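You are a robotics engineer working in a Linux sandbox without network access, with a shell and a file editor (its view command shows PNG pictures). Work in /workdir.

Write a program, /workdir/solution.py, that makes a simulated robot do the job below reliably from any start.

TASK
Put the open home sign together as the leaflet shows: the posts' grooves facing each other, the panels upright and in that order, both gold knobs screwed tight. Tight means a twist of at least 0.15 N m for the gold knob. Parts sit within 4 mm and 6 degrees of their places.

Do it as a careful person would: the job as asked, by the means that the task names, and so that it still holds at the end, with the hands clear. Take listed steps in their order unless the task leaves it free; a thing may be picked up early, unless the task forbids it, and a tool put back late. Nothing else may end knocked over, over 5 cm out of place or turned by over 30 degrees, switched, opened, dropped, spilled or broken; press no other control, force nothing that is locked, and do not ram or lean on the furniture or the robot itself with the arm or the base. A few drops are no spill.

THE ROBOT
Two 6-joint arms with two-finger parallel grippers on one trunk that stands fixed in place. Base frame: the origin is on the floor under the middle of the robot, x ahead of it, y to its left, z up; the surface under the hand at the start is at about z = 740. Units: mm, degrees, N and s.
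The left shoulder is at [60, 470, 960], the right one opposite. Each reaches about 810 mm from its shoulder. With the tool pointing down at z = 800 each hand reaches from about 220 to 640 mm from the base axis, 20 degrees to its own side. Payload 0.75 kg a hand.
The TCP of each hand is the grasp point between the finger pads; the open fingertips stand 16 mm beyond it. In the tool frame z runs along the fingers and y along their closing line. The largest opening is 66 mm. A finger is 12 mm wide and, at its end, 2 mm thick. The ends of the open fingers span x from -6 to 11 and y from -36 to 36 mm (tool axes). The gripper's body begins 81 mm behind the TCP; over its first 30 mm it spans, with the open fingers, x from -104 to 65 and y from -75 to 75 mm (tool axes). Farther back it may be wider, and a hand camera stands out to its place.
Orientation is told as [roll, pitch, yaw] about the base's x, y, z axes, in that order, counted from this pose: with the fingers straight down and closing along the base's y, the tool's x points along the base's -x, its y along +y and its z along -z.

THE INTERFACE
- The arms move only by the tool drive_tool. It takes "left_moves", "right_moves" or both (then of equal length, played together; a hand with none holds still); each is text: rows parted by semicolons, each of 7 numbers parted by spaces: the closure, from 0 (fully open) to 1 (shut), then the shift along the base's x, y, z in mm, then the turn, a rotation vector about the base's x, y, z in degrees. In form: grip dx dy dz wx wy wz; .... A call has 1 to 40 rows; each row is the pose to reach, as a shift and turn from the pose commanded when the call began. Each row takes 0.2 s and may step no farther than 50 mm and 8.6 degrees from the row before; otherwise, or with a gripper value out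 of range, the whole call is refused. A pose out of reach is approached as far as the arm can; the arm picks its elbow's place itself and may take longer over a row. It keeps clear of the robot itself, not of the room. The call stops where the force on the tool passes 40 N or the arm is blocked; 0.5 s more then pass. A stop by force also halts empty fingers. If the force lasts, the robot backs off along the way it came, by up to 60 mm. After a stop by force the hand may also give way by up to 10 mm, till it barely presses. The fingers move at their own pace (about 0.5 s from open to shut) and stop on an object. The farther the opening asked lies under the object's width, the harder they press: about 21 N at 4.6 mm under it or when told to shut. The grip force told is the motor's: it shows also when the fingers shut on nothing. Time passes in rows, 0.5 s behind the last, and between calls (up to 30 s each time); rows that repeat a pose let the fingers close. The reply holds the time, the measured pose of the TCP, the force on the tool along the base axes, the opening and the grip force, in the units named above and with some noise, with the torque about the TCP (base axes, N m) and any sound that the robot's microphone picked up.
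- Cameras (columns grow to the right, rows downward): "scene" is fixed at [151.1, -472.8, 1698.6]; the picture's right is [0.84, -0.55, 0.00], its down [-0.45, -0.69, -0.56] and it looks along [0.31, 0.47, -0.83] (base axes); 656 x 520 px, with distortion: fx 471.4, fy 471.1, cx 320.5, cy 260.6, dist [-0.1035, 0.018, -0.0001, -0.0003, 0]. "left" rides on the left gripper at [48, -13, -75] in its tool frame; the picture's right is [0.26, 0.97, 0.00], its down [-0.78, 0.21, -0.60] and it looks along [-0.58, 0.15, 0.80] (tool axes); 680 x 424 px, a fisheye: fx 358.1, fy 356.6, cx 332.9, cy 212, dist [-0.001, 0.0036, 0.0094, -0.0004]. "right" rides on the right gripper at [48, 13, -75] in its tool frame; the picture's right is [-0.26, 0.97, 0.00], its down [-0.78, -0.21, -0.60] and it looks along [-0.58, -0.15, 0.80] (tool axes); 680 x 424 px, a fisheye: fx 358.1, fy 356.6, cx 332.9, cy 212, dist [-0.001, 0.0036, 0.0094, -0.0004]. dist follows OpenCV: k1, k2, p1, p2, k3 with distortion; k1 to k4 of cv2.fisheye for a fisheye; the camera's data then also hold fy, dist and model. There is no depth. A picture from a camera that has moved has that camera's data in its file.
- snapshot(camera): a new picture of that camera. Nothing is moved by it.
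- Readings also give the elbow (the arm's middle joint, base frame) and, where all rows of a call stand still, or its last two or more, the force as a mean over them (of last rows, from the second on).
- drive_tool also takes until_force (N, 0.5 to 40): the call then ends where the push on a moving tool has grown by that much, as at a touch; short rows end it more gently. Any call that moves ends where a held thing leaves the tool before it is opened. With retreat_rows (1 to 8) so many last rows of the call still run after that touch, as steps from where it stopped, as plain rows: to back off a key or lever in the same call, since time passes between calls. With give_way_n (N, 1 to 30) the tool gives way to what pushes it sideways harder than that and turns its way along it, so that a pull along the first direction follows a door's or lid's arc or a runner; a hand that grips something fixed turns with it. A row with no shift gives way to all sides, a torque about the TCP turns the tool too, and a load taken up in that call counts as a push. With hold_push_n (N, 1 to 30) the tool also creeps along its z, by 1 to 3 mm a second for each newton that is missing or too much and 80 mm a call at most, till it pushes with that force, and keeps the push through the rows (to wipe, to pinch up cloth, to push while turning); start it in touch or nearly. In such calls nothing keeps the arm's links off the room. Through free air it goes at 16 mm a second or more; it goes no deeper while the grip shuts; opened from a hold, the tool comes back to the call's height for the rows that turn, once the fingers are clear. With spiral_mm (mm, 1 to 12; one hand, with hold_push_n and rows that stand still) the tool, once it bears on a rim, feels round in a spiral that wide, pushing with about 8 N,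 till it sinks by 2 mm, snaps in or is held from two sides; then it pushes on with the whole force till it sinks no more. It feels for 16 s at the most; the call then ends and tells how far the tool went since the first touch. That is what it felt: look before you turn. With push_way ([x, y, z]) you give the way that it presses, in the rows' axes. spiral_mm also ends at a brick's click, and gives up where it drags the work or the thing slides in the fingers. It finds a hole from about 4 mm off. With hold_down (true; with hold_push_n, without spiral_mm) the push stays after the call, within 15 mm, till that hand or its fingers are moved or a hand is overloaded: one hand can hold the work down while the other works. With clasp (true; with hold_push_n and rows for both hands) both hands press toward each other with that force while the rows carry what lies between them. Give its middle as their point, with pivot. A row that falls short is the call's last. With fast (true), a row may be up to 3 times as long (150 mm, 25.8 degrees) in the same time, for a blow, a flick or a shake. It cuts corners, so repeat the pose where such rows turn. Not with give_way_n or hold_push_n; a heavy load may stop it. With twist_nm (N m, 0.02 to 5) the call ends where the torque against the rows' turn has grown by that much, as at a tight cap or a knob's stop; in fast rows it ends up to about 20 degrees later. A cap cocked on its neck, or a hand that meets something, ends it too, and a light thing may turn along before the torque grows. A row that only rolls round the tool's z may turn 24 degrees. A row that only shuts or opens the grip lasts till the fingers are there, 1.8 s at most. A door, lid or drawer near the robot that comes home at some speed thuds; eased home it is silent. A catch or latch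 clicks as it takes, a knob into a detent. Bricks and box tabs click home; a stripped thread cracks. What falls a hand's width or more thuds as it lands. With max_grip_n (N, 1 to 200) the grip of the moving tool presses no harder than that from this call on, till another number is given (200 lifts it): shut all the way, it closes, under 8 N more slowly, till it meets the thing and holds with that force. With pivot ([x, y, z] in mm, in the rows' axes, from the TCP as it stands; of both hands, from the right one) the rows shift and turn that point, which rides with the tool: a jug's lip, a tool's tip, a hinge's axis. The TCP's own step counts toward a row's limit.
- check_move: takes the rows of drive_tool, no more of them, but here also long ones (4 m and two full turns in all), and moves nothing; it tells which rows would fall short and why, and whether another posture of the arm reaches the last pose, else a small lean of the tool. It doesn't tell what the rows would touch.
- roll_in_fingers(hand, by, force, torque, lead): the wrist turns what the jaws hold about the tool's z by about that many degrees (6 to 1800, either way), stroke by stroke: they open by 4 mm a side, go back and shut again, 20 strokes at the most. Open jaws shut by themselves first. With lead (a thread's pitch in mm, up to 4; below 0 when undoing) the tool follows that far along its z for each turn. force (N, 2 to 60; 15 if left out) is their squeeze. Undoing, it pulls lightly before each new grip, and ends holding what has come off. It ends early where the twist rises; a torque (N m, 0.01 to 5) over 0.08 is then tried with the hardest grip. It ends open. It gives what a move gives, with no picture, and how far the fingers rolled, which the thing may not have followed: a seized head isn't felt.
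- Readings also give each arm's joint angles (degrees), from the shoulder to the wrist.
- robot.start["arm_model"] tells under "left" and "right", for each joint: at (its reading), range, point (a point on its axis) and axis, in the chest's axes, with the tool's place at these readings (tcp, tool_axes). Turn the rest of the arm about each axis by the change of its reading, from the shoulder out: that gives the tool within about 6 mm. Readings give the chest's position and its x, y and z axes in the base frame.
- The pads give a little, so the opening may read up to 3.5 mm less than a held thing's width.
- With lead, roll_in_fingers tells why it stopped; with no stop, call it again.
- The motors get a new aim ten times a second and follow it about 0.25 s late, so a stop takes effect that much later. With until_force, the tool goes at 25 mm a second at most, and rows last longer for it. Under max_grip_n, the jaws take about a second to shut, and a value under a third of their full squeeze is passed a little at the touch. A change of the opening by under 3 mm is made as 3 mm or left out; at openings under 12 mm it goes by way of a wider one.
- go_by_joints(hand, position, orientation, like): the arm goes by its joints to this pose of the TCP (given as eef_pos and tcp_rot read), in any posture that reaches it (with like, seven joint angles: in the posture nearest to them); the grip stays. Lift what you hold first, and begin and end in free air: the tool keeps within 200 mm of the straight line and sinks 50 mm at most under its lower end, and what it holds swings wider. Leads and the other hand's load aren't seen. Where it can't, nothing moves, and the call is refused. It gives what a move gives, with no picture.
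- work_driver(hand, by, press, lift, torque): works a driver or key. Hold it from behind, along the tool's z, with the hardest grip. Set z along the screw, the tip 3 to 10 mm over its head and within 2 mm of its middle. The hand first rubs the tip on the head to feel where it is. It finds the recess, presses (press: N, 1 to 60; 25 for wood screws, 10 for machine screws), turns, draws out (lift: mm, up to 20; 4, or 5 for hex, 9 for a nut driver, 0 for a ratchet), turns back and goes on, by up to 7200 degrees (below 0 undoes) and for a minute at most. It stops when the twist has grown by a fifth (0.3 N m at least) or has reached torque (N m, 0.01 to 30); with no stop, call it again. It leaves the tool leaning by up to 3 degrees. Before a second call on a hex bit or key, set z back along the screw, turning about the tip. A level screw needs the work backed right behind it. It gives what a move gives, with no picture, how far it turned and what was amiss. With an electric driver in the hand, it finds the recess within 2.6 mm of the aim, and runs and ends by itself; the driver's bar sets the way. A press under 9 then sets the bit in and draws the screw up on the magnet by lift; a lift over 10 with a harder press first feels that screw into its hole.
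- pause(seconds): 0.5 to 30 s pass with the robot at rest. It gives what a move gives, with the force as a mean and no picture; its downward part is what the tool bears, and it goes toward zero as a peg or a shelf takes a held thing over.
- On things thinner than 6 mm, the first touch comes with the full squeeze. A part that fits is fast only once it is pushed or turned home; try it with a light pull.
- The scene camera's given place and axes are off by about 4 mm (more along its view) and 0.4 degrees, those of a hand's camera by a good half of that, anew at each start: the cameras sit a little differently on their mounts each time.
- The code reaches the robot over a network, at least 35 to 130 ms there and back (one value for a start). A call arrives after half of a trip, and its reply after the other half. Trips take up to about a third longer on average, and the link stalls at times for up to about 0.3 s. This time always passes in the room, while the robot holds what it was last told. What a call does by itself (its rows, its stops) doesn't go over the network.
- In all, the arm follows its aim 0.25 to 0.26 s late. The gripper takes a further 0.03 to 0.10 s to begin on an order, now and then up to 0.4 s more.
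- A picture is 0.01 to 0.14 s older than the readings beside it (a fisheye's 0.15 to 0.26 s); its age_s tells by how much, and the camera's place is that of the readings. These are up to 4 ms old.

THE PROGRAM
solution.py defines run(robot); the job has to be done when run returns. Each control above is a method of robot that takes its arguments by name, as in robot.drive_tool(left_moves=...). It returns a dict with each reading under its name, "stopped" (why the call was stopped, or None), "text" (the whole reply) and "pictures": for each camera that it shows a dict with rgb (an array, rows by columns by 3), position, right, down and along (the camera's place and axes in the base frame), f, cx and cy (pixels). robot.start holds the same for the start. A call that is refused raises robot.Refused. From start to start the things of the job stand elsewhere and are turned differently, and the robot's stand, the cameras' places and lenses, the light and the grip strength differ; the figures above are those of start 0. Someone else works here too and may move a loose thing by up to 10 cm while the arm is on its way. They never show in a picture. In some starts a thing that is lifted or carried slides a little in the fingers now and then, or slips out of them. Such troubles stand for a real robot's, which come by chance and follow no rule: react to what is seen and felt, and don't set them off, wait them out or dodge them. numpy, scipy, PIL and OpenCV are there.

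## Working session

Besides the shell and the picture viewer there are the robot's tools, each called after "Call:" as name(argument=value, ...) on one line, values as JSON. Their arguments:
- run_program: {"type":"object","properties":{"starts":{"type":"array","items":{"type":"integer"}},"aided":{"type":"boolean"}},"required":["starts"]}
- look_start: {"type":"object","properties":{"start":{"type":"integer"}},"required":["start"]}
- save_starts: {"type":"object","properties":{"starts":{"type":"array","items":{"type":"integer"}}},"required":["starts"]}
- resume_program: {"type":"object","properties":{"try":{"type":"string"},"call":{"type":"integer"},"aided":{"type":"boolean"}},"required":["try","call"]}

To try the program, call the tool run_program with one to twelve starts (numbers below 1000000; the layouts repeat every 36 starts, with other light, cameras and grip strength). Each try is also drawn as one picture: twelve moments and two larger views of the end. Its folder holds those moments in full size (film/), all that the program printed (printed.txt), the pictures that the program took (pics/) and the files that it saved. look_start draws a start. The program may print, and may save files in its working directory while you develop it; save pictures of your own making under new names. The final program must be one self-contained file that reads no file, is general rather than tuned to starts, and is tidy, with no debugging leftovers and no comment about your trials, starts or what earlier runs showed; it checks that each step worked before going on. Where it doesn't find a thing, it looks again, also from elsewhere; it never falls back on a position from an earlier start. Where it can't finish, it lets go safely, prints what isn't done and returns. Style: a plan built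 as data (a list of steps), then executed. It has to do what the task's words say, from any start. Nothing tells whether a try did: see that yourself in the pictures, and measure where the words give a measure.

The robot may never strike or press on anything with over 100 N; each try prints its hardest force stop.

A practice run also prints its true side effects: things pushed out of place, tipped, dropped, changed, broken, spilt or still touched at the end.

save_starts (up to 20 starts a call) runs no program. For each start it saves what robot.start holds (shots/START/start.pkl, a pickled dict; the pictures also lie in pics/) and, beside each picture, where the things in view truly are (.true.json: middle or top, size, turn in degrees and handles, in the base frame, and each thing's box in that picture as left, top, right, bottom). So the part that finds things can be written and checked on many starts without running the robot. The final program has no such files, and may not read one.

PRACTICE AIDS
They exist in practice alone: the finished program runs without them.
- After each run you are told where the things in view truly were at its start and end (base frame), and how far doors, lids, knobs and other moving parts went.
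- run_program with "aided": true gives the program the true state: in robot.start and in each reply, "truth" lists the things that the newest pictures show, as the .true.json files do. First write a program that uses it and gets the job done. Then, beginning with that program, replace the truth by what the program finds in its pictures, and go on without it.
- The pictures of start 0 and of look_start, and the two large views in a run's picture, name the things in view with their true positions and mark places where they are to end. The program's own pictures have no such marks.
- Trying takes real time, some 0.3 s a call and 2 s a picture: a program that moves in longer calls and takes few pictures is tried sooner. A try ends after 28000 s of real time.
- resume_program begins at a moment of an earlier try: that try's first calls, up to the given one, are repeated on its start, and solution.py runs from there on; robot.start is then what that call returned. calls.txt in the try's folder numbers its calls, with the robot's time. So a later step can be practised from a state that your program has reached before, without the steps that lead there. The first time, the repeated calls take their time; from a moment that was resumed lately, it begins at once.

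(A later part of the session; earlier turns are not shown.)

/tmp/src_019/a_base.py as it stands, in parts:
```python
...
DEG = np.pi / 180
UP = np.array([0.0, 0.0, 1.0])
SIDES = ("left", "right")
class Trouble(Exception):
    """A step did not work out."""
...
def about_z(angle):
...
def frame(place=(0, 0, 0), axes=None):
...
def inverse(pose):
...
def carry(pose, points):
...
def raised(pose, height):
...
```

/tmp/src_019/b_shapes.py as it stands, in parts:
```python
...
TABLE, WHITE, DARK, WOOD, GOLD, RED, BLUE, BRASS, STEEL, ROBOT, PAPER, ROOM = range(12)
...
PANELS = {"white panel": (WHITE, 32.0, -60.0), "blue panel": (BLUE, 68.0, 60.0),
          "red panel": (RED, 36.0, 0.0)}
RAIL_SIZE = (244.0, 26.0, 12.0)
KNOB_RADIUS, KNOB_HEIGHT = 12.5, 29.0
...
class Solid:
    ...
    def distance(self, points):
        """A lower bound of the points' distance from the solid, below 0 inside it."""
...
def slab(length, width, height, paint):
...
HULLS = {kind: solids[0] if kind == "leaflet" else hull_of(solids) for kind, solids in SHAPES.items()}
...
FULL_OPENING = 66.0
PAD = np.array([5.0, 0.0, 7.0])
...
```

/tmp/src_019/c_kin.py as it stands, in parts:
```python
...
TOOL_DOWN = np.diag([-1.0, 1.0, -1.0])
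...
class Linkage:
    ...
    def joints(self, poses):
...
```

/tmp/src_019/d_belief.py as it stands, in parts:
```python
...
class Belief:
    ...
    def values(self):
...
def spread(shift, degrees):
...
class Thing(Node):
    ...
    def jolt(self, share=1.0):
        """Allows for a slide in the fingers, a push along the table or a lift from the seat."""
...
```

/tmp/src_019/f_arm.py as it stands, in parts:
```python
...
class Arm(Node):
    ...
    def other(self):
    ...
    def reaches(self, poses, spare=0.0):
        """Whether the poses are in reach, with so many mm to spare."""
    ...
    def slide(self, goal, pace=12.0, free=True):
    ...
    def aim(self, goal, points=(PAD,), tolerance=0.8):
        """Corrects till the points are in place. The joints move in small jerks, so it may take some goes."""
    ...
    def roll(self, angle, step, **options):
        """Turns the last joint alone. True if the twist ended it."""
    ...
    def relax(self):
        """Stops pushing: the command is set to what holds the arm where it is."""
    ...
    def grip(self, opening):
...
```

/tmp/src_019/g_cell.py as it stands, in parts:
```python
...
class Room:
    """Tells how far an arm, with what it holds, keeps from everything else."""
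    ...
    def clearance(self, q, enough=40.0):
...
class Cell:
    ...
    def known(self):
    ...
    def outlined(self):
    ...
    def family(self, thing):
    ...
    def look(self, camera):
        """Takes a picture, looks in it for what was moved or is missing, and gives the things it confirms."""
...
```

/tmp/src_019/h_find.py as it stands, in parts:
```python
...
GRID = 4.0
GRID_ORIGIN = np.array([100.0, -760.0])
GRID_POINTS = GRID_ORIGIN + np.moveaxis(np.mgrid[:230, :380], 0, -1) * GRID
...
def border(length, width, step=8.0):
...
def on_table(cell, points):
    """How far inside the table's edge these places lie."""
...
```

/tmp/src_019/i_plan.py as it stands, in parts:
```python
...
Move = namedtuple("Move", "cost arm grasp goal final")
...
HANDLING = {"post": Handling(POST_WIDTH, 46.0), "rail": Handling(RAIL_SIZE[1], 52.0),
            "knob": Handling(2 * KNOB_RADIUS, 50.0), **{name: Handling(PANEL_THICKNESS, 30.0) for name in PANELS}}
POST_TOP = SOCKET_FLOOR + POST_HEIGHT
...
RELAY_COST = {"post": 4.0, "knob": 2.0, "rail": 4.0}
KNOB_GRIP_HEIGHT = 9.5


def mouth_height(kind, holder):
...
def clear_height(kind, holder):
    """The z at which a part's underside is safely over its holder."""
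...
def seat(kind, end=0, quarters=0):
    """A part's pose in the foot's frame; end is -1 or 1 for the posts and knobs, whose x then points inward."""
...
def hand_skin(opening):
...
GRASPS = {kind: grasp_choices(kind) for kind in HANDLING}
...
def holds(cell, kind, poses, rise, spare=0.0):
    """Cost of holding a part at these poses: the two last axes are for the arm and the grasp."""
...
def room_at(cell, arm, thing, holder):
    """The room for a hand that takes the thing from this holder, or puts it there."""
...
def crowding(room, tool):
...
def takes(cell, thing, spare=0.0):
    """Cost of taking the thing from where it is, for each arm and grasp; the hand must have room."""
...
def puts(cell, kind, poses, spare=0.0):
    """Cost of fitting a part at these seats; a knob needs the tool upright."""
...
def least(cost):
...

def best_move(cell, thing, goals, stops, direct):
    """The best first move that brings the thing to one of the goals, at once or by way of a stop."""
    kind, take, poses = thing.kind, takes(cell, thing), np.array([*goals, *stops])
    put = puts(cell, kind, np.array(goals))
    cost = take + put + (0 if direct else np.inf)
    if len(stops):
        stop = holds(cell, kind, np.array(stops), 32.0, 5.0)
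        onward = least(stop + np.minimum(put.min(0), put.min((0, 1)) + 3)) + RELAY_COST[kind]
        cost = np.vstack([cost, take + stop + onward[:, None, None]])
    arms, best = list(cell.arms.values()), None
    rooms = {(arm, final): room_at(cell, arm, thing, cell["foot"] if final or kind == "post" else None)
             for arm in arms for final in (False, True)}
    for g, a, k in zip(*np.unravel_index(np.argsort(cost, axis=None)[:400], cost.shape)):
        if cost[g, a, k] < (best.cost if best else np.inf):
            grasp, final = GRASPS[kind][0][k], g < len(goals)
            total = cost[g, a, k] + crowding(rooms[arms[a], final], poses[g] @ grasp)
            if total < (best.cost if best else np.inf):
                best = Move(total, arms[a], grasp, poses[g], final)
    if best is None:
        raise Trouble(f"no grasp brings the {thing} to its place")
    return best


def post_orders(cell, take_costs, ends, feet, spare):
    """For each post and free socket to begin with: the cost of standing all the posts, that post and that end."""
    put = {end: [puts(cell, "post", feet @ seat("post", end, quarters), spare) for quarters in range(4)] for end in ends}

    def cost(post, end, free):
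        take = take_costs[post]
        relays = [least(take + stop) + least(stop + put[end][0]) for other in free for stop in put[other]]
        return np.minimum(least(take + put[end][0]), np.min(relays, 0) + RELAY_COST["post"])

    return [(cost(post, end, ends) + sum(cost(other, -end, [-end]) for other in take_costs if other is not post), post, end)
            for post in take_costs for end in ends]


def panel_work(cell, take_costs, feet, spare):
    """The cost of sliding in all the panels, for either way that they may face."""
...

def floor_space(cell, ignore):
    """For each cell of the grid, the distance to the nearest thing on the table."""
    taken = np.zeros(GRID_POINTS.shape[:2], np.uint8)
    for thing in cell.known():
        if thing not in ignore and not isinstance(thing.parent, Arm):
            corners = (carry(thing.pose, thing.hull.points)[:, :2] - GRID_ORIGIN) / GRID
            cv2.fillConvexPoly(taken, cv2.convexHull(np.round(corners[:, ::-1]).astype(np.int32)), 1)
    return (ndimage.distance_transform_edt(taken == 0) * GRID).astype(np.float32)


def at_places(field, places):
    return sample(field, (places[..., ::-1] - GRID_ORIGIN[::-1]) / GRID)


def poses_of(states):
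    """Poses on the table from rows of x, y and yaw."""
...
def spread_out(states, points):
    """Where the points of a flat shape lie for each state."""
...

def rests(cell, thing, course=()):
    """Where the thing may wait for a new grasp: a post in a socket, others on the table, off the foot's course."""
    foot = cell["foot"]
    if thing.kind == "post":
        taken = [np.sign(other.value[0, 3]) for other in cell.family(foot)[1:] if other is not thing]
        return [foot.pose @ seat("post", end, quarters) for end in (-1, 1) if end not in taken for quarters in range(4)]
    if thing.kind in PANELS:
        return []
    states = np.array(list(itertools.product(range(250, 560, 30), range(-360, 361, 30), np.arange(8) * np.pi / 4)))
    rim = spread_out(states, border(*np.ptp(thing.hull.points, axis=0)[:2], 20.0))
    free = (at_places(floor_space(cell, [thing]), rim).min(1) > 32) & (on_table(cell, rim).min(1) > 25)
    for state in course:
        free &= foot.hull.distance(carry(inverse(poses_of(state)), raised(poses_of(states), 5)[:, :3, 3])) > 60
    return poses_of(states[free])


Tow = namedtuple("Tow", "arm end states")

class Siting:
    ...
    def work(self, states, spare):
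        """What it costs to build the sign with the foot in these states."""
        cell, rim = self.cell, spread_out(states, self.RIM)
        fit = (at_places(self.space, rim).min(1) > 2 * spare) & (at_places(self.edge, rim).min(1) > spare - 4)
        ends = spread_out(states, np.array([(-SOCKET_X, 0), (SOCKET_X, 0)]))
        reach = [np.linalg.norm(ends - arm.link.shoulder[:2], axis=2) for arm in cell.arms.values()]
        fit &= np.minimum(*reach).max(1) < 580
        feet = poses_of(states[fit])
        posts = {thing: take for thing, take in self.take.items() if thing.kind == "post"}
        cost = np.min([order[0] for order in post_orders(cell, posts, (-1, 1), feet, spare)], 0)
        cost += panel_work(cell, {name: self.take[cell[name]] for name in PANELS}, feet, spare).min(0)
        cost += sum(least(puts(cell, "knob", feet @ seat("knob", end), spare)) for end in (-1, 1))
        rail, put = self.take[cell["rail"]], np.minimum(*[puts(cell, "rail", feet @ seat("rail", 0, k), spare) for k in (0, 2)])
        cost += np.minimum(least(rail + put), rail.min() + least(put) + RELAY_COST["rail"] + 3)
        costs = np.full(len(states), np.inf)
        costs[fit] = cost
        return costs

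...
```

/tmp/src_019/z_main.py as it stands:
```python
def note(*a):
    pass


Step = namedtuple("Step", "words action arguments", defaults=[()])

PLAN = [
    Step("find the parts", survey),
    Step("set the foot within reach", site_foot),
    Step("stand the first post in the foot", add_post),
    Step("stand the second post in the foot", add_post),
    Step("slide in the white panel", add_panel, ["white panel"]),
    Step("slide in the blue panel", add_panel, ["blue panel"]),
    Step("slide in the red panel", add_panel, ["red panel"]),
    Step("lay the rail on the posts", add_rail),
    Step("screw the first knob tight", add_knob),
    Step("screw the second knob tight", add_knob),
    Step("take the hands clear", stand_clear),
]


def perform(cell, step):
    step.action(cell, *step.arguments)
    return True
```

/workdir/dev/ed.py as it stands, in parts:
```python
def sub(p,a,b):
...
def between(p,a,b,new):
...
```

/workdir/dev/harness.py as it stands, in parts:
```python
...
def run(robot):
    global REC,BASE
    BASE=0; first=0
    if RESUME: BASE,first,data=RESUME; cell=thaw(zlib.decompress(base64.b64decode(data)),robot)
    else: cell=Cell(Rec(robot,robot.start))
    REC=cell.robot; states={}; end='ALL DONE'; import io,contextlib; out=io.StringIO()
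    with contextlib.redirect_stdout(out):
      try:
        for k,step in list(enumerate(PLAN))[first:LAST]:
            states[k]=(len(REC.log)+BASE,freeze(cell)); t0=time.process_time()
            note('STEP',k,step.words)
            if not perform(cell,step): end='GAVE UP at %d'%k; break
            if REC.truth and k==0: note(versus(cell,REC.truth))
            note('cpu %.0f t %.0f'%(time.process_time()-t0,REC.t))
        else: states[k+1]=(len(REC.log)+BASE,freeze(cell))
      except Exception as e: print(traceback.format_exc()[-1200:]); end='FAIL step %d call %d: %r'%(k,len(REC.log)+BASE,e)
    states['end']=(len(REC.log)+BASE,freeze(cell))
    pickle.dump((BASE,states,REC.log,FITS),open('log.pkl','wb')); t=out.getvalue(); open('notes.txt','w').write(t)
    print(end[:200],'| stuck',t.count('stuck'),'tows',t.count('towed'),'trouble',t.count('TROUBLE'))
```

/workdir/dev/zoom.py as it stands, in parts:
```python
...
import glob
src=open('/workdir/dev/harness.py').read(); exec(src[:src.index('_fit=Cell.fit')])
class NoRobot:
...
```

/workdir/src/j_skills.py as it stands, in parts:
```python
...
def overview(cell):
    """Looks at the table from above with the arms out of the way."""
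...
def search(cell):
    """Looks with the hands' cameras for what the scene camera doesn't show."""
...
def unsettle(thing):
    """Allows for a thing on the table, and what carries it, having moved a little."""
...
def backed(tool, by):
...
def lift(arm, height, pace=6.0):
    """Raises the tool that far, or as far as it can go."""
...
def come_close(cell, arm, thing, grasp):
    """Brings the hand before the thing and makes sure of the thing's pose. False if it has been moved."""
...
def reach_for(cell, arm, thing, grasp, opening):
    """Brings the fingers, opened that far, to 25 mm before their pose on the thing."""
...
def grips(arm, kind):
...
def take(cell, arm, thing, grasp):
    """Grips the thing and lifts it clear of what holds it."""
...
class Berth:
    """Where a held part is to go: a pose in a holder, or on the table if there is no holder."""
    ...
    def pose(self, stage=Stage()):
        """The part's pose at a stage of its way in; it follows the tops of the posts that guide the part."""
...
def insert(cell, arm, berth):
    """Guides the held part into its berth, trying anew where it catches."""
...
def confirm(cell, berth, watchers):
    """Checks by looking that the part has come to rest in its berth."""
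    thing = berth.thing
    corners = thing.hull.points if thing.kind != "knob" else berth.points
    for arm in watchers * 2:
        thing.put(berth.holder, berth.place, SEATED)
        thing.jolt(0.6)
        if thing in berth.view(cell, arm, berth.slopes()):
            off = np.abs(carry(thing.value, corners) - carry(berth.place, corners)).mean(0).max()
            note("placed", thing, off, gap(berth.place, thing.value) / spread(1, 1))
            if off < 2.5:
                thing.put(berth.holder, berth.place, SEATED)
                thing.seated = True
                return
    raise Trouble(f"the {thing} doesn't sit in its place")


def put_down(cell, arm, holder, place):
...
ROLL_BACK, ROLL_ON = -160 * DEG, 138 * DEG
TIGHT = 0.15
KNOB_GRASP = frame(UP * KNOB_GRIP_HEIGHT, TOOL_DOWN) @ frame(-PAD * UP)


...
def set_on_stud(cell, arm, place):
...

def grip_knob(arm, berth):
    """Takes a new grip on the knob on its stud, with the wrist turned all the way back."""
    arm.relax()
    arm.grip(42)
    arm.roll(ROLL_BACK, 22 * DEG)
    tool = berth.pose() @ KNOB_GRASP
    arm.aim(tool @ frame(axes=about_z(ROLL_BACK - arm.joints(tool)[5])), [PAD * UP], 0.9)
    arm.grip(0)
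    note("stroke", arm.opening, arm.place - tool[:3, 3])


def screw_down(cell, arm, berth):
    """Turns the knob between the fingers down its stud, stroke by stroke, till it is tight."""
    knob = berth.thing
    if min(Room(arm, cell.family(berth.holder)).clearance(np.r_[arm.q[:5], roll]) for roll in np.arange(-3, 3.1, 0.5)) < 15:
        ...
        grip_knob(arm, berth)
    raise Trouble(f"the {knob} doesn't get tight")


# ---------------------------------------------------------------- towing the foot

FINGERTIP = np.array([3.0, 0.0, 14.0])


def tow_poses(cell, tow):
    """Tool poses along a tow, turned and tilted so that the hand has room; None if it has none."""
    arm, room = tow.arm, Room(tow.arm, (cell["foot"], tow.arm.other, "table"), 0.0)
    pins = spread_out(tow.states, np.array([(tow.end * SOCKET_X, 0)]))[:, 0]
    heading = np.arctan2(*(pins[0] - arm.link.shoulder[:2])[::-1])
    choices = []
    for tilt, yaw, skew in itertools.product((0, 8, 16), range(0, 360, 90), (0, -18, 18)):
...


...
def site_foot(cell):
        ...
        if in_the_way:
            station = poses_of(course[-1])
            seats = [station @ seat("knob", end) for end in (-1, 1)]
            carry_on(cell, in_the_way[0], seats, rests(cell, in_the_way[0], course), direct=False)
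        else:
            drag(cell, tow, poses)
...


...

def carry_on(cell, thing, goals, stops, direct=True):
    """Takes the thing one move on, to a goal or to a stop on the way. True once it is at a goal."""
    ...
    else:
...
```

```bash
cd /workdir; cat > /tmp/e2.py <<'E'
import sys; sys.path.insert(0,'/workdir/dev')
from ed import *
I='src/i_plan.py'; J='src/j_skills.py'
between(I,'def best_move(','def post_orders(','''class Errand:
    """The ways of bringing a part to one of its seats: at once, or by way of stops where it is taken anew."""

    def __init__(self, cell, thing, seats, course=()):
        self.cell, self.thing = cell, thing
        station = poses_of(course[-1]) if len(course) else cell["foot"].pose
        self.goals, self.stops = station @ np.array(seats), rests(cell, thing, course)
        self.take, self.put = takes(cell, thing), puts(cell, thing.kind, self.goals)
        stop = holds(cell, thing.kind, self.stops, 32.0, 6.0) + cramped(cell, thing, self.stops, station)
        onward = self.put.min(0)
        for _ in range(3):
            self.via = stop + least(stop + onward)[:, None, None] + RELAY_COST.get(thing.kind, 0)
            onward = np.minimum(onward, self.via.min(0, initial=np.inf))
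        self.direct = least(self.take + self.put.min(0) + cramped(cell, thing, thing.pose[None], station)[0])
        self.relayed = least(self.take + self.via.min(0, initial=np.inf))
        self.cost = min(self.direct, self.relayed)

    def first_move(self, direct=True):
        cell, thing, poses = self.cell, self.thing, np.vstack([self.goals, self.stops])
        cost = self.take + np.vstack([self.put + (0 if direct else np.inf), self.via])
        arms, best = list(cell.arms.values()), None
        rooms = {(arm, final): room_at(cell, arm, thing, cell["foot"] if final or thing.kind == "post" else None)
                 for arm in arms for final in (False, True)}
        for g, a, k in zip(*np.unravel_index(np.argsort(cost, axis=None)[:400], cost.shape)):
            if cost[g, a, k] < (best.cost if best else np.inf):
                grasp, final = GRASPS[thing.kind][0][k], g < len(self.goals)
                total = cost[g, a, k] + crowding(rooms[arms[a], final], poses[g] @ grasp)
                if total < (best.cost if best else np.inf):
                    best = Move(total, arms[a], grasp, poses[g], final)
        if best is None:
            raise Trouble(f"no grasp brings the {thing} to its place")
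        return best


def loose(cell, kind):
    return [thing for thing in cell.things.values() if thing.kind == kind and not thing.seated]


def free_ends(cell, kind):
    taken = [np.sign(thing.value[0, 3]) for thing in cell.family(cell["foot"]) if thing.kind == kind and thing.seated]
    return [end for end in (-1, 1) if end not in taken]


def knob_errands(cell, course=()):
    """An errand for each loose knob, with the studs shared out so that it costs least."""
    knobs = loose(cell, "knob")
    choices = [[Errand(cell, knob, [seat("knob", end)], course) for knob, end in zip(knobs, ends)]
               for ends in itertools.permutations(free_ends(cell, "knob"))]
    return min(choices, key=lambda errands: sum(min(errand.cost, 50) for errand in errands))


def rail_errand(cell):
    return Errand(cell, cell["rail"], [seat("rail", 0, quarters) for quarters in (0, 2)])


''')
between(I,'def floor_space(','def at_places(','''def skyline(cell, ignore, more=()):
    """For each cell of the grid, the z of the top of what stands there; 0 for the bare table."""
    tops = np.zeros(GRID_POINTS.shape[:2], np.float32)
    shapes = [carry(thing.pose, thing.hull.points) for thing in cell.known()
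              if thing not in ignore and not isinstance(thing.parent, Arm)]
    for points in sorted([*shapes, *more], key=lambda points: points[:, 2].max()):
        corners = np.round((points[:, 1::-1] - GRID_ORIGIN[::-1]) / GRID).astype(np.int32)
        cv2.fillConvexPoly(tops, cv2.convexHull(corners), points[:, 2].max())
    return tops


def floor_space(cell, ignore):
    """For each cell of the grid, the distance to the nearest thing on the table."""
    return (ndimage.distance_transform_edt(skyline(cell, ignore) == 0) * GRID).astype(np.float32)


def cramped(cell, thing, poses, station):
    """For a knob or the rail at these poses, by grasp: infinite where a sign at the station leaves the hand no room."""
    if thing.kind not in ("knob", "rail"):
        return np.zeros((len(poses), 1, 1))
    sign = [carry(station, solid.points) for solid in (SIGN, HULLS["foot"])]
    tops = ndimage.grey_dilation(skyline(cell, [thing], sign), 5)
    hand = hand_skin(HANDLING[thing.kind].opening)
    hand = np.vstack([hand, hand - 45 * UP])
    hand = hand[np.unique(np.round(hand / 16), axis=0, return_index=True)[1]]
    hands = np.array([carry(grasp, hand) for grasp in GRASPS[thing.kind][0]])
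    blocked = [(at_places(tops, points[..., :2]) > points[..., 2] - 6).any(1) for points in (carry(pose, hands) for pose in poses)]
    return np.where(np.reshape(blocked, (len(poses), 1, len(hands))), np.inf, 0.0)


''')
between(I,'def rests(','Tow = namedtuple','''def rests(cell, thing, course=()):
    """Where the thing may wait for a new grasp: a post in a socket, others on the table, off the foot's course."""
    foot = cell["foot"]
    if thing.kind in ("post", *PANELS):
        taken = [np.sign(other.value[0, 3]) for other in cell.family(foot)[1:] if other is not thing]
        return np.reshape([foot.pose @ seat("post", end, quarters) for end in (-1, 1) for quarters in range(4)
                           if end not in taken and thing.kind == "post"], (-1, 4, 4))
    turns = np.arange(8) * np.pi / 4 if thing.kind == "rail" else [0.0]
    states = np.array(list(itertools.product(range(250, 620, 30), range(-420, 421, 30), turns)))
    rim = spread_out(states, border(*np.ptp(thing.hull.points, axis=0)[:2], 12.0))
    free = (at_places(floor_space(cell, [thing]), rim).min(1) > 32) & (on_table(cell, rim).min(1) > 25)
    for state in course:
        free &= foot.hull.distance(carry(inverse(poses_of(state)), raised(poses_of(states), 5)[:, :3, 3])) > 60
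    return poses_of(states[free])


''')
sub(I,'''        cost += sum(least(puts(cell, "knob", feet @ seat("knob", end), spare)) for end in (-1, 1))
''','''        studs = [puts(cell, "knob", feet @ seat("knob", end), spare) for end in (-1, 1)]
        cost += np.min([sum(np.minimum(least(self.take[knob] + put), least(put) + RELAY_COST["knob"])
                            for knob, put in zip(knobs, studs)) for knobs in (self.knobs, self.knobs[::-1])], 0)
''')
sub(I,'KNOB_GRIP_HEIGHT = 9.5\n','KNOB_GRIP_HEIGHT = 9.5\nSIGN = slab(*RAIL_SIZE[:2], POST_TOP + RAIL_SIZE[2] + KNOB_HEIGHT, WHITE)\n')
sub(J,'''            station = poses_of(course[-1])
            seats = [station @ seat("knob", end) for end in (-1, 1)]
            carry_on(cell, in_the_way[0], seats, rests(cell, in_the_way[0], course), direct=False)
''','''            carry_on(cell, next(errand for errand in knob_errands(cell, course) if errand.thing in in_the_way), direct=False)
''')
between(J,'def carry_on(',None,'''def carry_on(cell, errand, direct=True):
    """Takes a part one move on, to its seat or to a stop on the way."""
    foot, thing, move = cell["foot"], errand.thing, errand.first_move(direct)
    note("move", thing, move.cost, move.arm, move.final, "tilt", np.arccos(-move.grasp[2, 2]) / DEG, move.grasp[:3, 3], move.goal[:3, 3])
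    place = inverse(foot.pose) @ move.goal
    if not come_close(cell, move.arm, thing, move.grasp):
        note("MOVED", thing)
        return
    take(cell, move.arm, thing, move.grasp)
    if move.final and thing.kind == "knob":
        screw_down(cell, move.arm, set_on_stud(cell, move.arm, place))
    elif move.final or thing.kind == "post":
        put_down(cell, move.arm, foot, place)
    else:
        put_down(cell, move.arm, None, move.goal)
    thing.seated = move.final


def lay_ready(cell):
    """Moves the rail and the knobs to where an arm that reaches their seats can take them beside the sign."""
    for _ in range(8):
        errands = [errand for errand in [rail_errand(cell), *knob_errands(cell)] if errand.relayed < errand.direct]
        if not errands:
            return
        carry_on(cell, min(errands, key=lambda errand: errand.relayed), direct=False)


def add_post(cell):
    posts, ends, feet = loose(cell, "post"), free_ends(cell, "post"), cell["foot"].pose[None]
    orders = post_orders(cell, {post: takes(cell, post) for post in posts}, ends, feet, 0.0)
    _, post, end = min(orders, key=lambda order: min(order[0][0], 50) - 99 * (order[1].parent is cell["foot"]))
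    carry_on(cell, Errand(cell, post, [seat("post", end)]))


def add_panel(cell, name):
    """The panels all face one way: the first one settles which."""
    seated = [cell[other] for other in PANELS if cell[other].seated]
    quarters = 2 * int(seated[0].value[0, 0] < 0) if seated else np.argmin(
        panel_work(cell, {other: takes(cell, cell[other]) for other in PANELS}, cell["foot"].pose, 0.0)) * 2
    carry_on(cell, Errand(cell, cell[name], [seat(name, 0, quarters)]))


def add_rail(cell):
    carry_on(cell, rail_errand(cell))


def add_knob(cell):
    started = [knob for knob in loose(cell, "knob") if knob.parent is cell["foot"]]
    if started:
        screw_on_further(cell, started[0])
    else:
        carry_on(cell, min(knob_errands(cell), key=lambda errand: errand.cost))


# ---------------------------------------------------------------- after a mishap

def draw_back(cell, arm):
    """Takes an empty hand off whatever it is at."""
    arm.relax()
    if arm.closure == 1 and arm.opening > 2:
        arm.grip(min(arm.opening + 22, FULL_OPENING))
    if Room(arm).clearance(arm.q) < 20:
        goals = [backed(arm.pose, by) for by in (55, 40, 25, 10) if arm.reaches(backed(arm.pose, by), -6)]
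        arm.slide(goals[0] if goals else arm.pose, 8.0)


def put_back(cell, arm):
    """Returns a held part to where it was taken from."""
    thing, foot = arm.held, cell["foot"]
    holder, place = thing.home
    arm.relax()
    if abs(carry(inverse(foot.pose), thing.place)[1]) < 20:
        lift(arm, max(clear_height(thing.kind, foot) - thing.place[2], 0))
    thing.jolt(0.5)
    cell.look(arm.camera)
    put_down(cell, arm, holder, place)


def recover(cell):
    """Empties the hands and looks the table over again."""
    for arm in cell.arms.values():
        arm.reserved = []
        if arm.held and not grips(arm, arm.held.kind):
            arm.held.put(None, arm.held.pose, spread(0, 0))
            arm.held.known, arm.held = False, None
        if not arm.held:
            draw_back(cell, arm)
    for arm in cell.arms.values():
        if arm.held:
            put_back(cell, arm)
    for thing in cell.outlined():
        unsettle(thing)
    overview(cell)
    search(cell)
''')
sub(J,'''def tow_poses(''','''def tow_poses(''')
sub(J,'''    raise Trouble(f"the {knob} doesn't get tight")
''','''    raise Trouble(f"the {knob} doesn't get tight")


def screw_on_further(cell, knob):
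    """Goes back to a knob that was left on its stud before it was known to be tight."""
    berth = Berth(cell, knob, cell["foot"], seat("knob", np.sign(knob.value[0, 3])))
    arm = cell.arms[SIDES[puts(cell, "knob", berth.pose()).min(1).argmin()]]
    grasp = inverse(knob.pose) @ knob_tool(arm, berth)
    come_close(cell, arm, knob, grasp)
    reach_for(cell, arm, knob, grasp, 42)
    grip_knob(arm, berth)
    screw_down(cell, arm, berth)
    knob.seated = True
''')
between(J,'def grip_knob(','def screw_down(','''def knob_tool(arm, berth):
    """The tool's pose on a knob on its stud, with the wrist turned all the way back."""
    tool = berth.pose() @ frame(UP * KNOB_GRIP_HEIGHT, TOOL_DOWN) @ frame(-PAD * UP)
    return tool @ frame(axes=about_z(ROLL_BACK - arm.joints(tool)[5]))


def grip_knob(arm, berth):
    arm.relax()
    arm.grip(42)
    arm.roll(ROLL_BACK, 22 * DEG)
    arm.aim(knob_tool(arm, berth), [PAD * UP], 0.9)
    arm.grip(0)
    note("stroke", arm.opening, arm.place - knob_tool(arm, berth)[:3, 3])


''')
sub(J,'KNOB_GRASP = frame(UP * KNOB_GRIP_HEIGHT, TOOL_DOWN) @ frame(-PAD * UP)\n','')
sub(J,'                thing.seated = True\n                return\n','                return\n')
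open('/workdir/src/z_main.py','w').write('''def note(*a):
    pass


# ---------------------------------------------------------------- the plan

# A step with parts is repeated till that many of that kind sit in the sign; the others are done once.
Step = namedtuple("Step", "words action arguments kind count", defaults=((), None, 1))

PLAN = [
    Step("find the parts", survey),
    Step("set the foot within reach", site_foot),
    Step("lay the rail and the knobs ready", lay_ready),
    Step("stand the first post in the foot", add_post, (), "post", 1),
    Step("stand the second post in the foot", add_post, (), "post", 2),
    Step("slide in the white panel", add_panel, ["white panel"], "white panel"),
    Step("slide in the blue panel", add_panel, ["blue panel"], "blue panel"),
    Step("slide in the red panel", add_panel, ["red panel"], "red panel"),
    Step("lay the rail on the posts", add_rail, (), "rail"),
    Step("screw the first knob tight", add_knob, (), "knob", 1),
    Step("screw the second knob tight", add_knob, (), "knob", 2),
    Step("take the hands clear", overview),
]


def perform(cell, step):
    """Does one step, recovering from a few mishaps. True once it is done."""
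    mishaps, upset = 0, False
    for _ in range(12):
        try:
            if upset:
                recover(cell)
            upset = False
            step.action(cell, *step.arguments)
            if step.kind is None or sum(thing.seated for thing in cell.known() if thing.kind == step.kind) >= step.count:
                return True
        except (Trouble, cell.robot.Refused) as trouble:
            note("TROUBLE", trouble)
            mishaps, upset = mishaps + 1, True
            if mishaps > 3:
                break
    return False
''')
E
python /tmp/e2.py; grep -n "seated" src/*.py | cut -c1-170
cat > dev/t11.py <<'E'
from zoom import *
cell,B,log=state('019_start3','end')
for k in loose(cell,'knob'): print(k,k.place)
t0=time.time(); E=knob_errands(cell); print(time.time()-t0)
for e in E:
    print(e.thing,e.direct,e.relayed,len(e.stops)); m=e.first_move(); print(m.cost,m.arm,m.final,m.goal[:3,3],np.arccos(-m.grasp[2,2])/DEG)
cell,B,log=state('019_start3',2)
t0=time.time(); E=[rail_errand(cell)]; print(time.time()-t0); E+=knob_errands(cell)
for e in E:
    print(e.thing,e.direct,e.relayed,len(e.stops)); m=e.first_move(); print(m.cost,m.arm,m.final,m.goal[:3,3],np.arccos(-m.grasp[2,2])/DEG)
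t0=time.time(); e=Errand(cell,cell['blue panel'],[seat('blue panel')]); print(e.direct,e.relayed,e.first_move().cost)
t0=time.time(); e=Errand(cell,cell['first post'],[seat('post',1)]); print(e.direct,e.relayed,e.first_move().cost)
E
python dev/t11.py
```

```text
src/d_belief.py:121:        self.known = self.seated = False
src/g_cell.py:166:            doubtful = [thing for thing in shown if matches[thing].share < 0.85 and not thing.seated and thing not in tried]
src/i_plan.py:154:    return [thing for thing in cell.things.values() if thing.kind == kind and not thing.seated]
src/i_plan.py:158:    taken = [np.sign(thing.value[0, 3]) for thing in cell.family(cell["foot"]) if thing.kind == kind and thing.seated]
src/j_skills.py:118:    arm.held, thing.home, thing.seated = thing, (holder, thing.value), False
src/j_skills.py:395:    knob.seated = True
src/j_skills.py:433:    note("seated", arm.place - start)
src/j_skills.py:499:    thing.seated = move.final
src/j_skills.py:520:    seated = [cell[other] for other in PANELS if cell[other].seated]
src/j_skills.py:521:    quarters = 2 * int(seated[0].value[0, 0] < 0) if seated else np.argmin(
src/z_main.py:35:            if step.kind is None or sum(thing.seated for thing in cell.known() if thing.kind == step.kind) >= step.count:
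first knob [374.4 178.6 739.9]
0.19927287101745605
first knob inf 7.5280000000000005 128
8.008017715568947 left arm False [520.   0. 740.] 42.0
0.25150060653686523
rail 0.13992399413185885 4.139923994131859 218
0.13992399413185885 left arm True [374.1   2.  901. ] 10.000000000000012
first knob inf 7.5280000000000005 87
7.5280000000000005 left arm False [550.   0. 740.] 42.0
second knob 0.0 2.0 92
0.0 left arm True [370.7 102.  913. ] 0.0
0.47228877272298164 inf 0.47228877272298164
1.0698816272044105 5.069468818349297 1.0698816272044105
```

```bash
cd /workdir; sed -i "s/print(end\[:200\],'| stuck',t.count('stuck'),/print(end[:200],'| caught',t.count('CAUGHT'),'moved',t.count('MOVED'),'calls',len(REC.log),/" dev/harness.py; python dev/build.py
```

```text
(no output)
```

Call:
run_program(starts=[0,1,2,3,4,5,6,7,8,9,10,11], aided=true)

```text
start 0: the program ran to its end; ended at 1496 s after 702 calls; force stops 0; side effects: sign knob1 is still touched; picture: runs/020_start0/film.png
truly, at the start (base frame, mm): black sign foot middle [485.0, -12.0, 752.0], turned 172.0 degrees; white grooved post middle [425.0, 188.0, 833.0], turned -120.0 degrees; white grooved post middle [494.0, 148.0, 833.0], turned -120.0 degrees; white times panel middle [359.0, -266.0, 764.0], turned -121.0 degrees; blue sale panel middle [462.0, -328.0, 782.0], turned -121.0 degrees; red open home panel middle [411.0, -297.0, 766.0], turned -121.0 degrees; white top rail middle [580.0, 424.0, 746.0], turned 172.0 degrees; gold knob middle [298.0, -142.0, 754.0], turned -85.0 degrees; gold knob middle [306.0, 92.0, 754.0], turned 31.0 degrees; post block middle [460.0, 168.0, 754.0], turned -120.0 degrees; panel stand middle [411.0, -297.0, 749.0], turned -121.0 degrees
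truly, at the end (base frame, mm): black sign foot middle [365.0, -14.0, 752.0], turned -114.0 degrees; white grooved post middle [320.0, -103.0, 834.0], turned 65.0 degrees; white grooved post middle [399.0, 80.0, 834.0], turned -114.0 degrees; white times panel middle [363.0, -13.0, 780.0], turned 67.0 degrees; blue sale panel middle [359.0, -12.0, 830.0], turned 66.0 degrees; red open home panel middle [356.0, -10.0, 882.0], turned 67.0 degrees; white top rail middle [354.0, -9.0, 907.0], turned 67.0 degrees; gold knob middle [319.0, -224.0, 754.0], turned -86.0 degrees; gold knob middle [313.0, -100.0, 928.0], turned 120.0 degrees; panel stand middle [411.0, -297.0, 749.0], turned -121.0 degrees; post block middle [459.0, 169.0, 754.0], turned -120.0 degrees
GAVE UP at 9 | caught 0 moved 1 calls 702 tows 6 trouble 4

start 1: the program ran to its end; ended at 1271 s after 569 calls; force stops 0; side effects: sign knob0 is still touched; picture: runs/020_start1/film.png
truly, at the start (base frame, mm): black sign foot middle [446.0, 23.0, 752.0], turned 159.0 degrees; white grooved post middle [441.0, 235.0, 833.0], turned -85.0 degrees; white grooved post middle [521.0, 243.0, 833.0], turned -85.0 degrees; white times panel middle [307.0, -221.0, 764.0], turned -117.0 degrees; blue sale panel middle [414.0, -276.0, 782.0], turned -117.0 degrees; red open home panel middle [360.0, -249.0, 766.0], turned -117.0 degrees; white top rail middle [395.0, 483.0, 746.0], turned -107.0 degrees; gold knob middle [290.0, 268.0, 754.0], turned 144.0 degrees; gold knob middle [315.0, 176.0, 754.0], turned 63.0 degrees; post block middle [481.0, 239.0, 754.0], turned -85.0 degrees; panel stand middle [360.0, -249.0, 749.0], turned -117.0 degrees
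truly, at the end (base frame, mm): black sign foot middle [364.0, 49.0, 752.0], turned -145.0 degrees; white grooved post middle [282.0, -7.0, 833.0], turned 33.0 degrees; white grooved post middle [446.0, 106.0, 834.0], turned -145.0 degrees; white times panel middle [364.0, 49.0, 780.0], turned -145.0 degrees; blue sale panel middle [364.0, 49.0, 830.0], turned -146.0 degrees; red open home panel middle [364.0, 49.0, 882.0], turned -145.0 degrees; white top rail middle [363.0, 49.0, 907.0], turned -146.0 degrees; gold knob middle [447.0, 105.0, 949.0], turned 131.0 degrees; gold knob middle [282.0, -8.0, 927.0], turned 129.0 degrees; post block middle [480.0, 239.0, 754.0], turned -84.0 degrees; sign leaflet middle [740.0, -6.0, 873.0], turned -92.0 degrees; panel stand middle [360.0, -249.0, 749.0], turned -117.0 degrees
FAIL step 10 call 569: LinAlgError('SVD did not converge') | caught 0 moved 0 calls 569 tows 4 trouble 0

start 2: the program ran to its end; ended at 186 s after 78 calls; force stops 0; side effects: none; picture: runs/020_start2/film.png
truly, at the start (base frame, mm): black sign foot middle [458.0, -50.0, 752.0], turned 11.0 degrees; white grooved post middle [375.0, 92.0, 833.0], turned -98.0 degrees; white grooved post middle [455.0, 82.0, 833.0], turned -98.0 degrees; white times panel middle [437.0, -397.0, 764.0], turned -106.0 degrees; blue sale panel middle [553.0, -430.0, 782.0], turned -106.0 degrees; red open home panel middle [495.0, -413.0, 766.0], turned -106.0 degrees; white top rail middle [594.0, 179.0, 746.0], turned -103.0 degrees; gold knob middle [475.0, -207.0, 754.0], turned 120.0 degrees; gold knob middle [363.0, -213.0, 754.0], turned -45.0 degrees; post block middle [415.0, 87.0, 754.0], turned -98.0 degrees; panel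 stand middle [495.0, -413.0, 749.0], turned -106.0 degrees
truly, at the end (base frame, mm): black sign foot middle [458.0, -50.0, 752.0], turned 11.0 degrees; white grooved post middle [375.0, 92.0, 833.0], turned -98.0 degrees; white grooved post middle [455.0, 82.0, 833.0], turned -98.0 degrees; white times panel middle [437.0, -397.0, 764.0], turned -106.0 degrees; blue sale panel middle [553.0, -430.0, 782.0], turned -106.0 degrees; red open home panel middle [495.0, -413.0, 766.0], turned -106.0 degrees; white top rail middle [594.0, 179.0, 746.0], turned -103.0 degrees; gold knob middle [475.0, -207.0, 754.0], turned 120.0 degrees
GAVE UP at 1 | caught 0 moved 0 calls 78 tows 0 trouble 5

start 3: the program ran to its end; ended at 1527 s after 722 calls; force stops 0; side effects: none; picture: runs/020_start3/film.png
truly, at the start (base frame, mm): black sign foot middle [543.0, 35.0, 752.0], turned -2.0 degrees; white grooved post middle [477.0, 244.0, 833.0], turned -123.0 degrees; white grooved post middle [545.0, 200.0, 833.0], turned -123.0 degrees; white times panel middle [488.0, -370.0, 764.0], turned -81.0 degrees; blue sale panel middle [607.0, -351.0, 782.0], turned -81.0 degrees; red open home panel middle [548.0, -360.0, 766.0], turned -81.0 degrees; white top rail middle [531.0, 386.0, 746.0], turned 159.0 degrees; gold knob middle [470.0, -104.0, 754.0], turned -177.0 degrees; gold knob middle [375.0, 178.0, 754.0], turned -146.0 degrees; post block middle [511.0, 222.0, 754.0], turned -123.0 degrees; panel stand middle [548.0, -360.0, 749.0], turned -81.0 degrees
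truly, at the end (base frame, mm): black sign foot middle [369.0, -6.0, 752.0], turned 87.0 degrees; white grooved post middle [373.0, 94.0, 833.0], turned -93.0 degrees; white grooved post middle [364.0, -106.0, 833.0], turned 86.0 degrees; white times panel middle [369.0, -6.0, 780.0], turned -93.0 degrees; blue sale panel middle [369.0, -7.0, 830.0], turned -93.0 degrees; red open home panel middle [369.0, -6.0, 882.0], turned -92.0 degrees; white top rail middle [368.0, -6.0, 907.0], turned 88.0 degrees; gold knob middle [364.0, -106.0, 927.0], turned 3.0 degrees; gold knob middle [373.0, 94.0, 929.0], turned -73.0 degrees
ALL DONE | caught 0 moved 0 calls 722 tows 5 trouble 1

start 4: the program ran to its end; ended at 471 s after 219 calls; force stops 0; side effects: sign times is still touched; picture: runs/020_start4/film.png
truly, at the start (base frame, mm): black sign foot middle [483.0, -16.0, 752.0], turned -91.0 degrees; white grooved post middle [494.0, 228.0, 833.0], turned -91.0 degrees; white grooved post middle [574.0, 227.0, 833.0], turned -91.0 degrees; white times panel middle [492.0, -319.0, 764.0], turned -73.0 degrees; blue sale panel middle [607.0, -283.0, 782.0], turned -73.0 degrees; red open home panel middle [550.0, -301.0, 766.0], turned -73.0 degrees; white top rail middle [564.0, 430.0, 746.0], turned 168.0 degrees; gold knob middle [648.0, -44.0, 754.0], turned -31.0 degrees; gold knob middle [384.0, -208.0, 754.0], turned 117.0 degrees; post block middle [534.0, 228.0, 754.0], turned -91.0 degrees; panel stand middle [550.0, -301.0, 749.0], turned -73.0 degrees
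truly, at the end (base frame, mm): black sign foot middle [411.0, 23.0, 752.0], turned -90.0 degrees; white grooved post middle [411.0, -78.0, 834.0], turned 90.0 degrees; white grooved post middle [411.0, 122.0, 833.0], turned -90.0 degrees; white times panel middle [412.0, 20.0, 910.0], turned -90.0 degrees; blue sale panel middle [606.0, -283.0, 782.0], turned -73.0 degrees; red open home panel middle [549.0, -301.0, 766.0], turned -73.0 degrees; white top rail middle [564.0, 430.0, 746.0], turned 168.0 degrees; gold knob middle [648.0, -44.0, 754.0], turned -31.0 degrees; gold knob middle [384.0, -208.0, 754.0], turned 117.0 degrees; post block middle [532.0, 228.0, 754.0], turned -91.0 degrees; panel stand middle [549.0, -301.0, 749.0], turned -73.0 degrees; sign leaflet middle [840.0, -40.0, 873.0], turned -73.0 degrees
FAIL step 5 call 219: LinAlgError('SVD did not converge') | caught 1 moved 0 calls 219 tows 2 trouble 0

start 5: the program ran to its end; ended at 572 s after 274 calls; force stops 0; side effects: sign times is still touched; picture: runs/020_start5/film.png
truly, at the start (base frame, mm): black sign foot middle [567.0, 25.0, 752.0], turned -80.0 degrees; white grooved post middle [453.0, 255.0, 833.0], turned -91.0 degrees; white grooved post middle [533.0, 254.0, 833.0], turned -91.0 degrees; white times panel middle [452.0, -323.0, 764.0], turned -65.0 degrees; blue sale panel middle [561.0, -272.0, 782.0], turned -65.0 degrees; red open home panel middle [507.0, -298.0, 766.0], turned -65.0 degrees; white top rail middle [595.0, 421.0, 746.0], turned -147.0 degrees; gold knob middle [377.0, -21.0, 754.0], turned -32.0 degrees; gold knob middle [397.0, -169.0, 754.0], turned 14.0 degrees; post block middle [493.0, 255.0, 754.0], turned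 -91.0 degrees; panel stand middle [507.0, -298.0, 749.0], turned -65.0 degrees
truly, at the end (base frame, mm): black sign foot middle [374.0, 14.0, 752.0], turned -90.0 degrees; white grooved post middle [375.0, -86.0, 833.0], turned 90.0 degrees; white grooved post middle [374.0, 114.0, 833.0], turned -90.0 degrees; white times panel middle [374.0, 14.0, 948.0], turned -90.0 degrees; blue sale panel middle [560.0, -272.0, 782.0], turned -65.0 degrees; red open home panel middle [505.0, -298.0, 766.0], turned -65.0 degrees; white top rail middle [595.0, 421.0, 746.0], turned -147.0 degrees; gold knob middle [462.0, 418.0, 754.0], turned -31.0 degrees; gold knob middle [345.0, -391.0, 754.0], turned 14.0 degrees; post block middle [492.0, 255.0, 754.0], turned -91.0 degrees; panel stand middle [505.0, -298.0, 749.0], turned -65.0 degrees
FAIL step 5 call 274: LinAlgError('SVD did not converge') | caught 0 moved 0 calls 274 tows 3 trouble 0

start 6: the program ran to its end; ended at 1241 s after 586 calls; force stops 0; side effects: sign knob1 on the floor; sign knob0 is still touched; picture: runs/020_start6/film.png
truly, at the start (base frame, mm): black sign foot middle [490.0, -16.0, 752.0], turned 106.0 degrees; white grooved post middle [506.0, 261.0, 833.0], turned -111.0 degrees; white grooved post middle [580.0, 232.0, 833.0], turned -111.0 degrees; white times panel middle [379.0, -276.0, 764.0], turned -106.0 degrees; blue sale panel middle [494.0, -310.0, 782.0], turned -106.0 degrees; red open home panel middle [437.0, -293.0, 766.0], turned -106.0 degrees; white top rail middle [476.0, 475.0, 746.0], turned -96.0 degrees; gold knob middle [360.0, 184.0, 754.0], turned 45.0 degrees; gold knob middle [284.0, 23.0, 754.0], turned -11.0 degrees;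 post block middle [543.0, 247.0, 754.0], turned -111.0 degrees; panel stand middle [437.0, -293.0, 749.0], turned -106.0 degrees
truly, at the end (base frame, mm): black sign foot middle [403.0, 23.0, 752.0], turned 74.0 degrees; white grooved post middle [381.0, -71.0, 838.0], turned 74.0 degrees; white grooved post middle [433.0, 122.0, 834.0], turned -106.0 degrees; white times panel middle [404.0, 24.0, 782.0], turned -105.0 degrees; blue sale panel middle [407.0, 26.0, 834.0], turned -105.0 degrees; white top rail middle [412.0, 30.0, 913.0], turned 75.0 degrees; gold knob middle [438.0, 127.0, 928.0], turned 151.0 degrees; post block middle [541.0, 247.0, 754.0], turned -111.0 degrees; sign leaflet middle [803.0, 7.0, 873.0], turned -76.0 degrees; panel stand middle [435.0, -293.0, 749.0], turned -107.0 degrees
GAVE UP at 9 | caught 1 moved 0 calls 586 tows 1 trouble 5

start 7: the program ran to its end; ended at 2108 s after 945 calls; force stops 0; side effects: none; picture: runs/020_start7/film.png
truly, at the start (base frame, mm): black sign foot middle [407.0, -79.0, 752.0], turned -111.0 degrees; white grooved post middle [326.0, 126.0, 833.0], turned -74.0 degrees; white grooved post middle [403.0, 148.0, 833.0], turned -74.0 degrees; white times panel middle [325.0, -374.0, 764.0], turned -76.0 degrees; blue sale panel middle [442.0, -346.0, 782.0], turned -76.0 degrees; red open home panel middle [383.0, -360.0, 766.0], turned -76.0 degrees; white top rail middle [382.0, 337.0, 746.0], turned 147.0 degrees; gold knob middle [557.0, 149.0, 754.0], turned 129.0 degrees; gold knob middle [579.0, -62.0, 754.0], turned -104.0 degrees; post block middle [364.0, 137.0, 754.0], turned -74.0 degrees; panel stand middle [383.0, -360.0, 749.0], turned -76.0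 degrees
truly, at the end (base frame, mm): black sign foot middle [325.0, -81.0, 752.0], turned -107.0 degrees; white grooved post middle [295.0, -178.0, 834.0], turned 71.0 degrees; white grooved post middle [355.0, 13.0, 835.0], turned -110.0 degrees; white times panel middle [325.0, -82.0, 781.0], turned -107.0 degrees; blue sale panel middle [325.0, -82.0, 831.0], turned -107.0 degrees; white top rail middle [325.0, -82.0, 908.0], turned -107.0 degrees; gold knob middle [354.0, 13.0, 929.0], turned 165.0 degrees; gold knob middle [295.0, -178.0, 927.0], turned -124.0 degrees
ALL DONE | caught 9 moved 0 calls 945 tows 2 trouble 3

start 8: the program ran to its end; ended at 1510 s after 692 calls; force stops 0; side effects: sign knob1 is still touched; picture: runs/020_start8/film.png
truly, at the start (base frame, mm): black sign foot middle [511.0, 111.0, 752.0], turned 129.0 degrees; white grooved post middle [488.0, 322.0, 833.0], turned -89.0 degrees; white grooved post middle [568.0, 323.0, 833.0], turned -89.0 degrees; white times panel middle [473.0, -202.0, 764.0], turned -115.0 degrees; blue sale panel middle [582.0, -252.0, 782.0], turned -115.0 degrees; red open home panel middle [528.0, -227.0, 766.0], turned -115.0 degrees; white top rail middle [410.0, 442.0, 746.0], turned -11.0 degrees; gold knob middle [300.0, 64.0, 754.0], turned 84.0 degrees; gold knob middle [353.0, 147.0, 754.0], turned 165.0 degrees; post block middle [528.0, 323.0, 754.0], turned -89.0 degrees; panel stand middle [528.0, -227.0, 749.0], turned -115.0 degrees
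truly, at the end (base frame, mm): black sign foot middle [338.0, 13.0, 752.0], turned 96.0 degrees; white grooved post middle [343.0, -88.0, 834.0], turned 95.0 degrees; white grooved post middle [320.0, 110.0, 834.0], turned -84.0 degrees; white times panel middle [336.0, 12.0, 781.0], turned -83.0 degrees; blue sale panel middle [332.0, 11.0, 830.0], turned -83.0 degrees; red open home panel middle [328.0, 10.0, 882.0], turned -83.0 degrees; white top rail middle [325.0, 8.0, 909.0], turned 97.0 degrees; gold knob middle [309.0, 328.0, 754.0], turned 92.0 degrees; gold knob middle [336.0, -91.0, 928.0], turned 108.0 degrees; panel stand middle [528.0, -227.0, 749.0], turned -115.0 degrees; sign leaflet middle [772.0, 4.0, 873.0], turned -91.0 degrees
GAVE UP at 9 | caught 1 moved 1 calls 692 tows 3 trouble 5

start 9: the program ran to its end; ended at 390 s after 186 calls; force stops 4, the hardest at 40 N; side effects: none; picture: runs/020_start9/film.png
truly, at the start (base frame, mm): black sign foot middle [489.0, 55.0, 752.0], turned -65.0 degrees; white grooved post middle [502.0, 261.0, 833.0], turned -78.0 degrees; white grooved post middle [580.0, 278.0, 833.0], turned -78.0 degrees; white times panel middle [408.0, -269.0, 764.0], turned -57.0 degrees; blue sale panel middle [509.0, -204.0, 782.0], turned -57.0 degrees; red open home panel middle [459.0, -237.0, 766.0], turned -57.0 degrees; white top rail middle [404.0, 406.0, 746.0], turned 152.0 degrees; gold knob middle [355.0, 106.0, 754.0], turned -165.0 degrees; gold knob middle [315.0, 238.0, 754.0], turned 77.0 degrees; panel stand middle [459.0, -237.0, 749.0], turned -57.0 degrees; post block middle [541.0, 270.0, 754.0], turned -78.0 degrees
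truly, at the end (base frame, mm): black sign foot middle [349.0, 40.0, 752.0], turned -86.0 degrees; white grooved post middle [502.0, 261.0, 833.0], turned -78.0 degrees; white grooved post middle [580.0, 278.0, 833.0], turned -78.0 degrees; white times panel middle [408.0, -269.0, 764.0], turned -57.0 degrees; blue sale panel middle [509.0, -204.0, 782.0], turned -57.0 degrees; red open home panel middle [459.0, -237.0, 766.0], turned -57.0 degrees; white top rail middle [404.0, 406.0, 746.0], turned 152.0 degrees; gold knob middle [284.0, 87.0, 754.0], turned 162.0 degrees; gold knob middle [314.0, 239.0, 754.0], turned 67.0 degrees; post block middle [541.0, 270.0, 754.0], turned -78.0 degrees
GAVE UP at 2 | caught 0 moved 0 calls 186 tows 3 trouble 4

start 10: the program ran to its end; ended at 238 s after 92 calls; force stops 0; side effects: none; picture: runs/020_start10/film.png
truly, at the start (base frame, mm): black sign foot middle [486.0, -17.0, 752.0], turned 2.0 degrees; white grooved post middle [489.0, 211.0, 833.0], turned -123.0 degrees; white grooved post middle [556.0, 168.0, 833.0], turned -123.0 degrees; white times panel middle [361.0, -313.0, 764.0], turned -94.0 degrees; blue sale panel middle [480.0, -323.0, 782.0], turned -94.0 degrees; red open home panel middle [421.0, -318.0, 766.0], turned -94.0 degrees; white top rail middle [397.0, 463.0, 746.0], turned -62.0 degrees; gold knob middle [346.0, -134.0, 754.0], turned 67.0 degrees; gold knob middle [346.0, 114.0, 754.0], turned 30.0 degrees; post block middle [522.0, 189.0, 754.0], turned -123.0 degrees; panel stand middle [421.0, -318.0, 749.0], turned -94.0 degrees
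truly, at the end (base frame, mm): black sign foot middle [486.0, -17.0, 752.0], turned 2.0 degrees; white grooved post middle [489.0, 211.0, 833.0], turned -123.0 degrees; white grooved post middle [556.0, 168.0, 833.0], turned -123.0 degrees; white times panel middle [361.0, -313.0, 764.0], turned -94.0 degrees; blue sale panel middle [480.0, -323.0, 782.0], turned -94.0 degrees; red open home panel middle [421.0, -318.0, 766.0], turned -94.0 degrees; white top rail middle [397.0, 463.0, 746.0], turned -62.0 degrees; gold knob middle [346.0, -134.0, 754.0], turned 67.0 degrees; gold knob middle [346.0, 114.0, 754.0], turned 30.0 degrees
GAVE UP at 1 | caught 0 moved 0 calls 92 tows 0 trouble 5

start 11: the program ran to its end; ended at 1535 s after 695 calls; force stops 0; side effects: none; picture: runs/020_start11/film.png
truly, at the start (base frame, mm): black sign foot middle [427.0, 39.0, 752.0], turned -160.0 degrees; white grooved post middle [383.0, 233.0, 833.0], turned -89.0 degrees; white grooved post middle [463.0, 235.0, 833.0], turned -89.0 degrees; white times panel middle [405.0, -264.0, 764.0], turned -108.0 degrees; blue sale panel middle [519.0, -300.0, 782.0], turned -108.0 degrees; red open home panel middle [462.0, -282.0, 766.0], turned -108.0 degrees; white top rail middle [507.0, 447.0, 746.0], turned -177.0 degrees; gold knob middle [290.0, 210.0, 754.0], turned -179.0 degrees; gold knob middle [560.0, 217.0, 754.0], turned -126.0 degrees; post block middle [423.0, 234.0, 754.0], turned -89.0 degrees; panel stand middle [462.0, -282.0, 749.0], turned -108.0 degrees
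truly, at the end (base frame, mm): black sign foot middle [392.0, -10.0, 752.0], turned -117.0 degrees; white grooved post middle [438.0, 79.0, 833.0], turned -119.0 degrees; white grooved post middle [347.0, -99.0, 833.0], turned 61.0 degrees; white times panel middle [392.0, -10.0, 780.0], turned 63.0 degrees; blue sale panel middle [392.0, -10.0, 830.0], turned 63.0 degrees; white top rail middle [393.0, -9.0, 907.0], turned -117.0 degrees; gold knob middle [347.0, -99.0, 927.0], turned -29.0 degrees; gold knob middle [438.0, 79.0, 927.0], turned 121.0 degrees
ALL DONE | caught 0 moved 0 calls 695 tows 2 trouble 0
```

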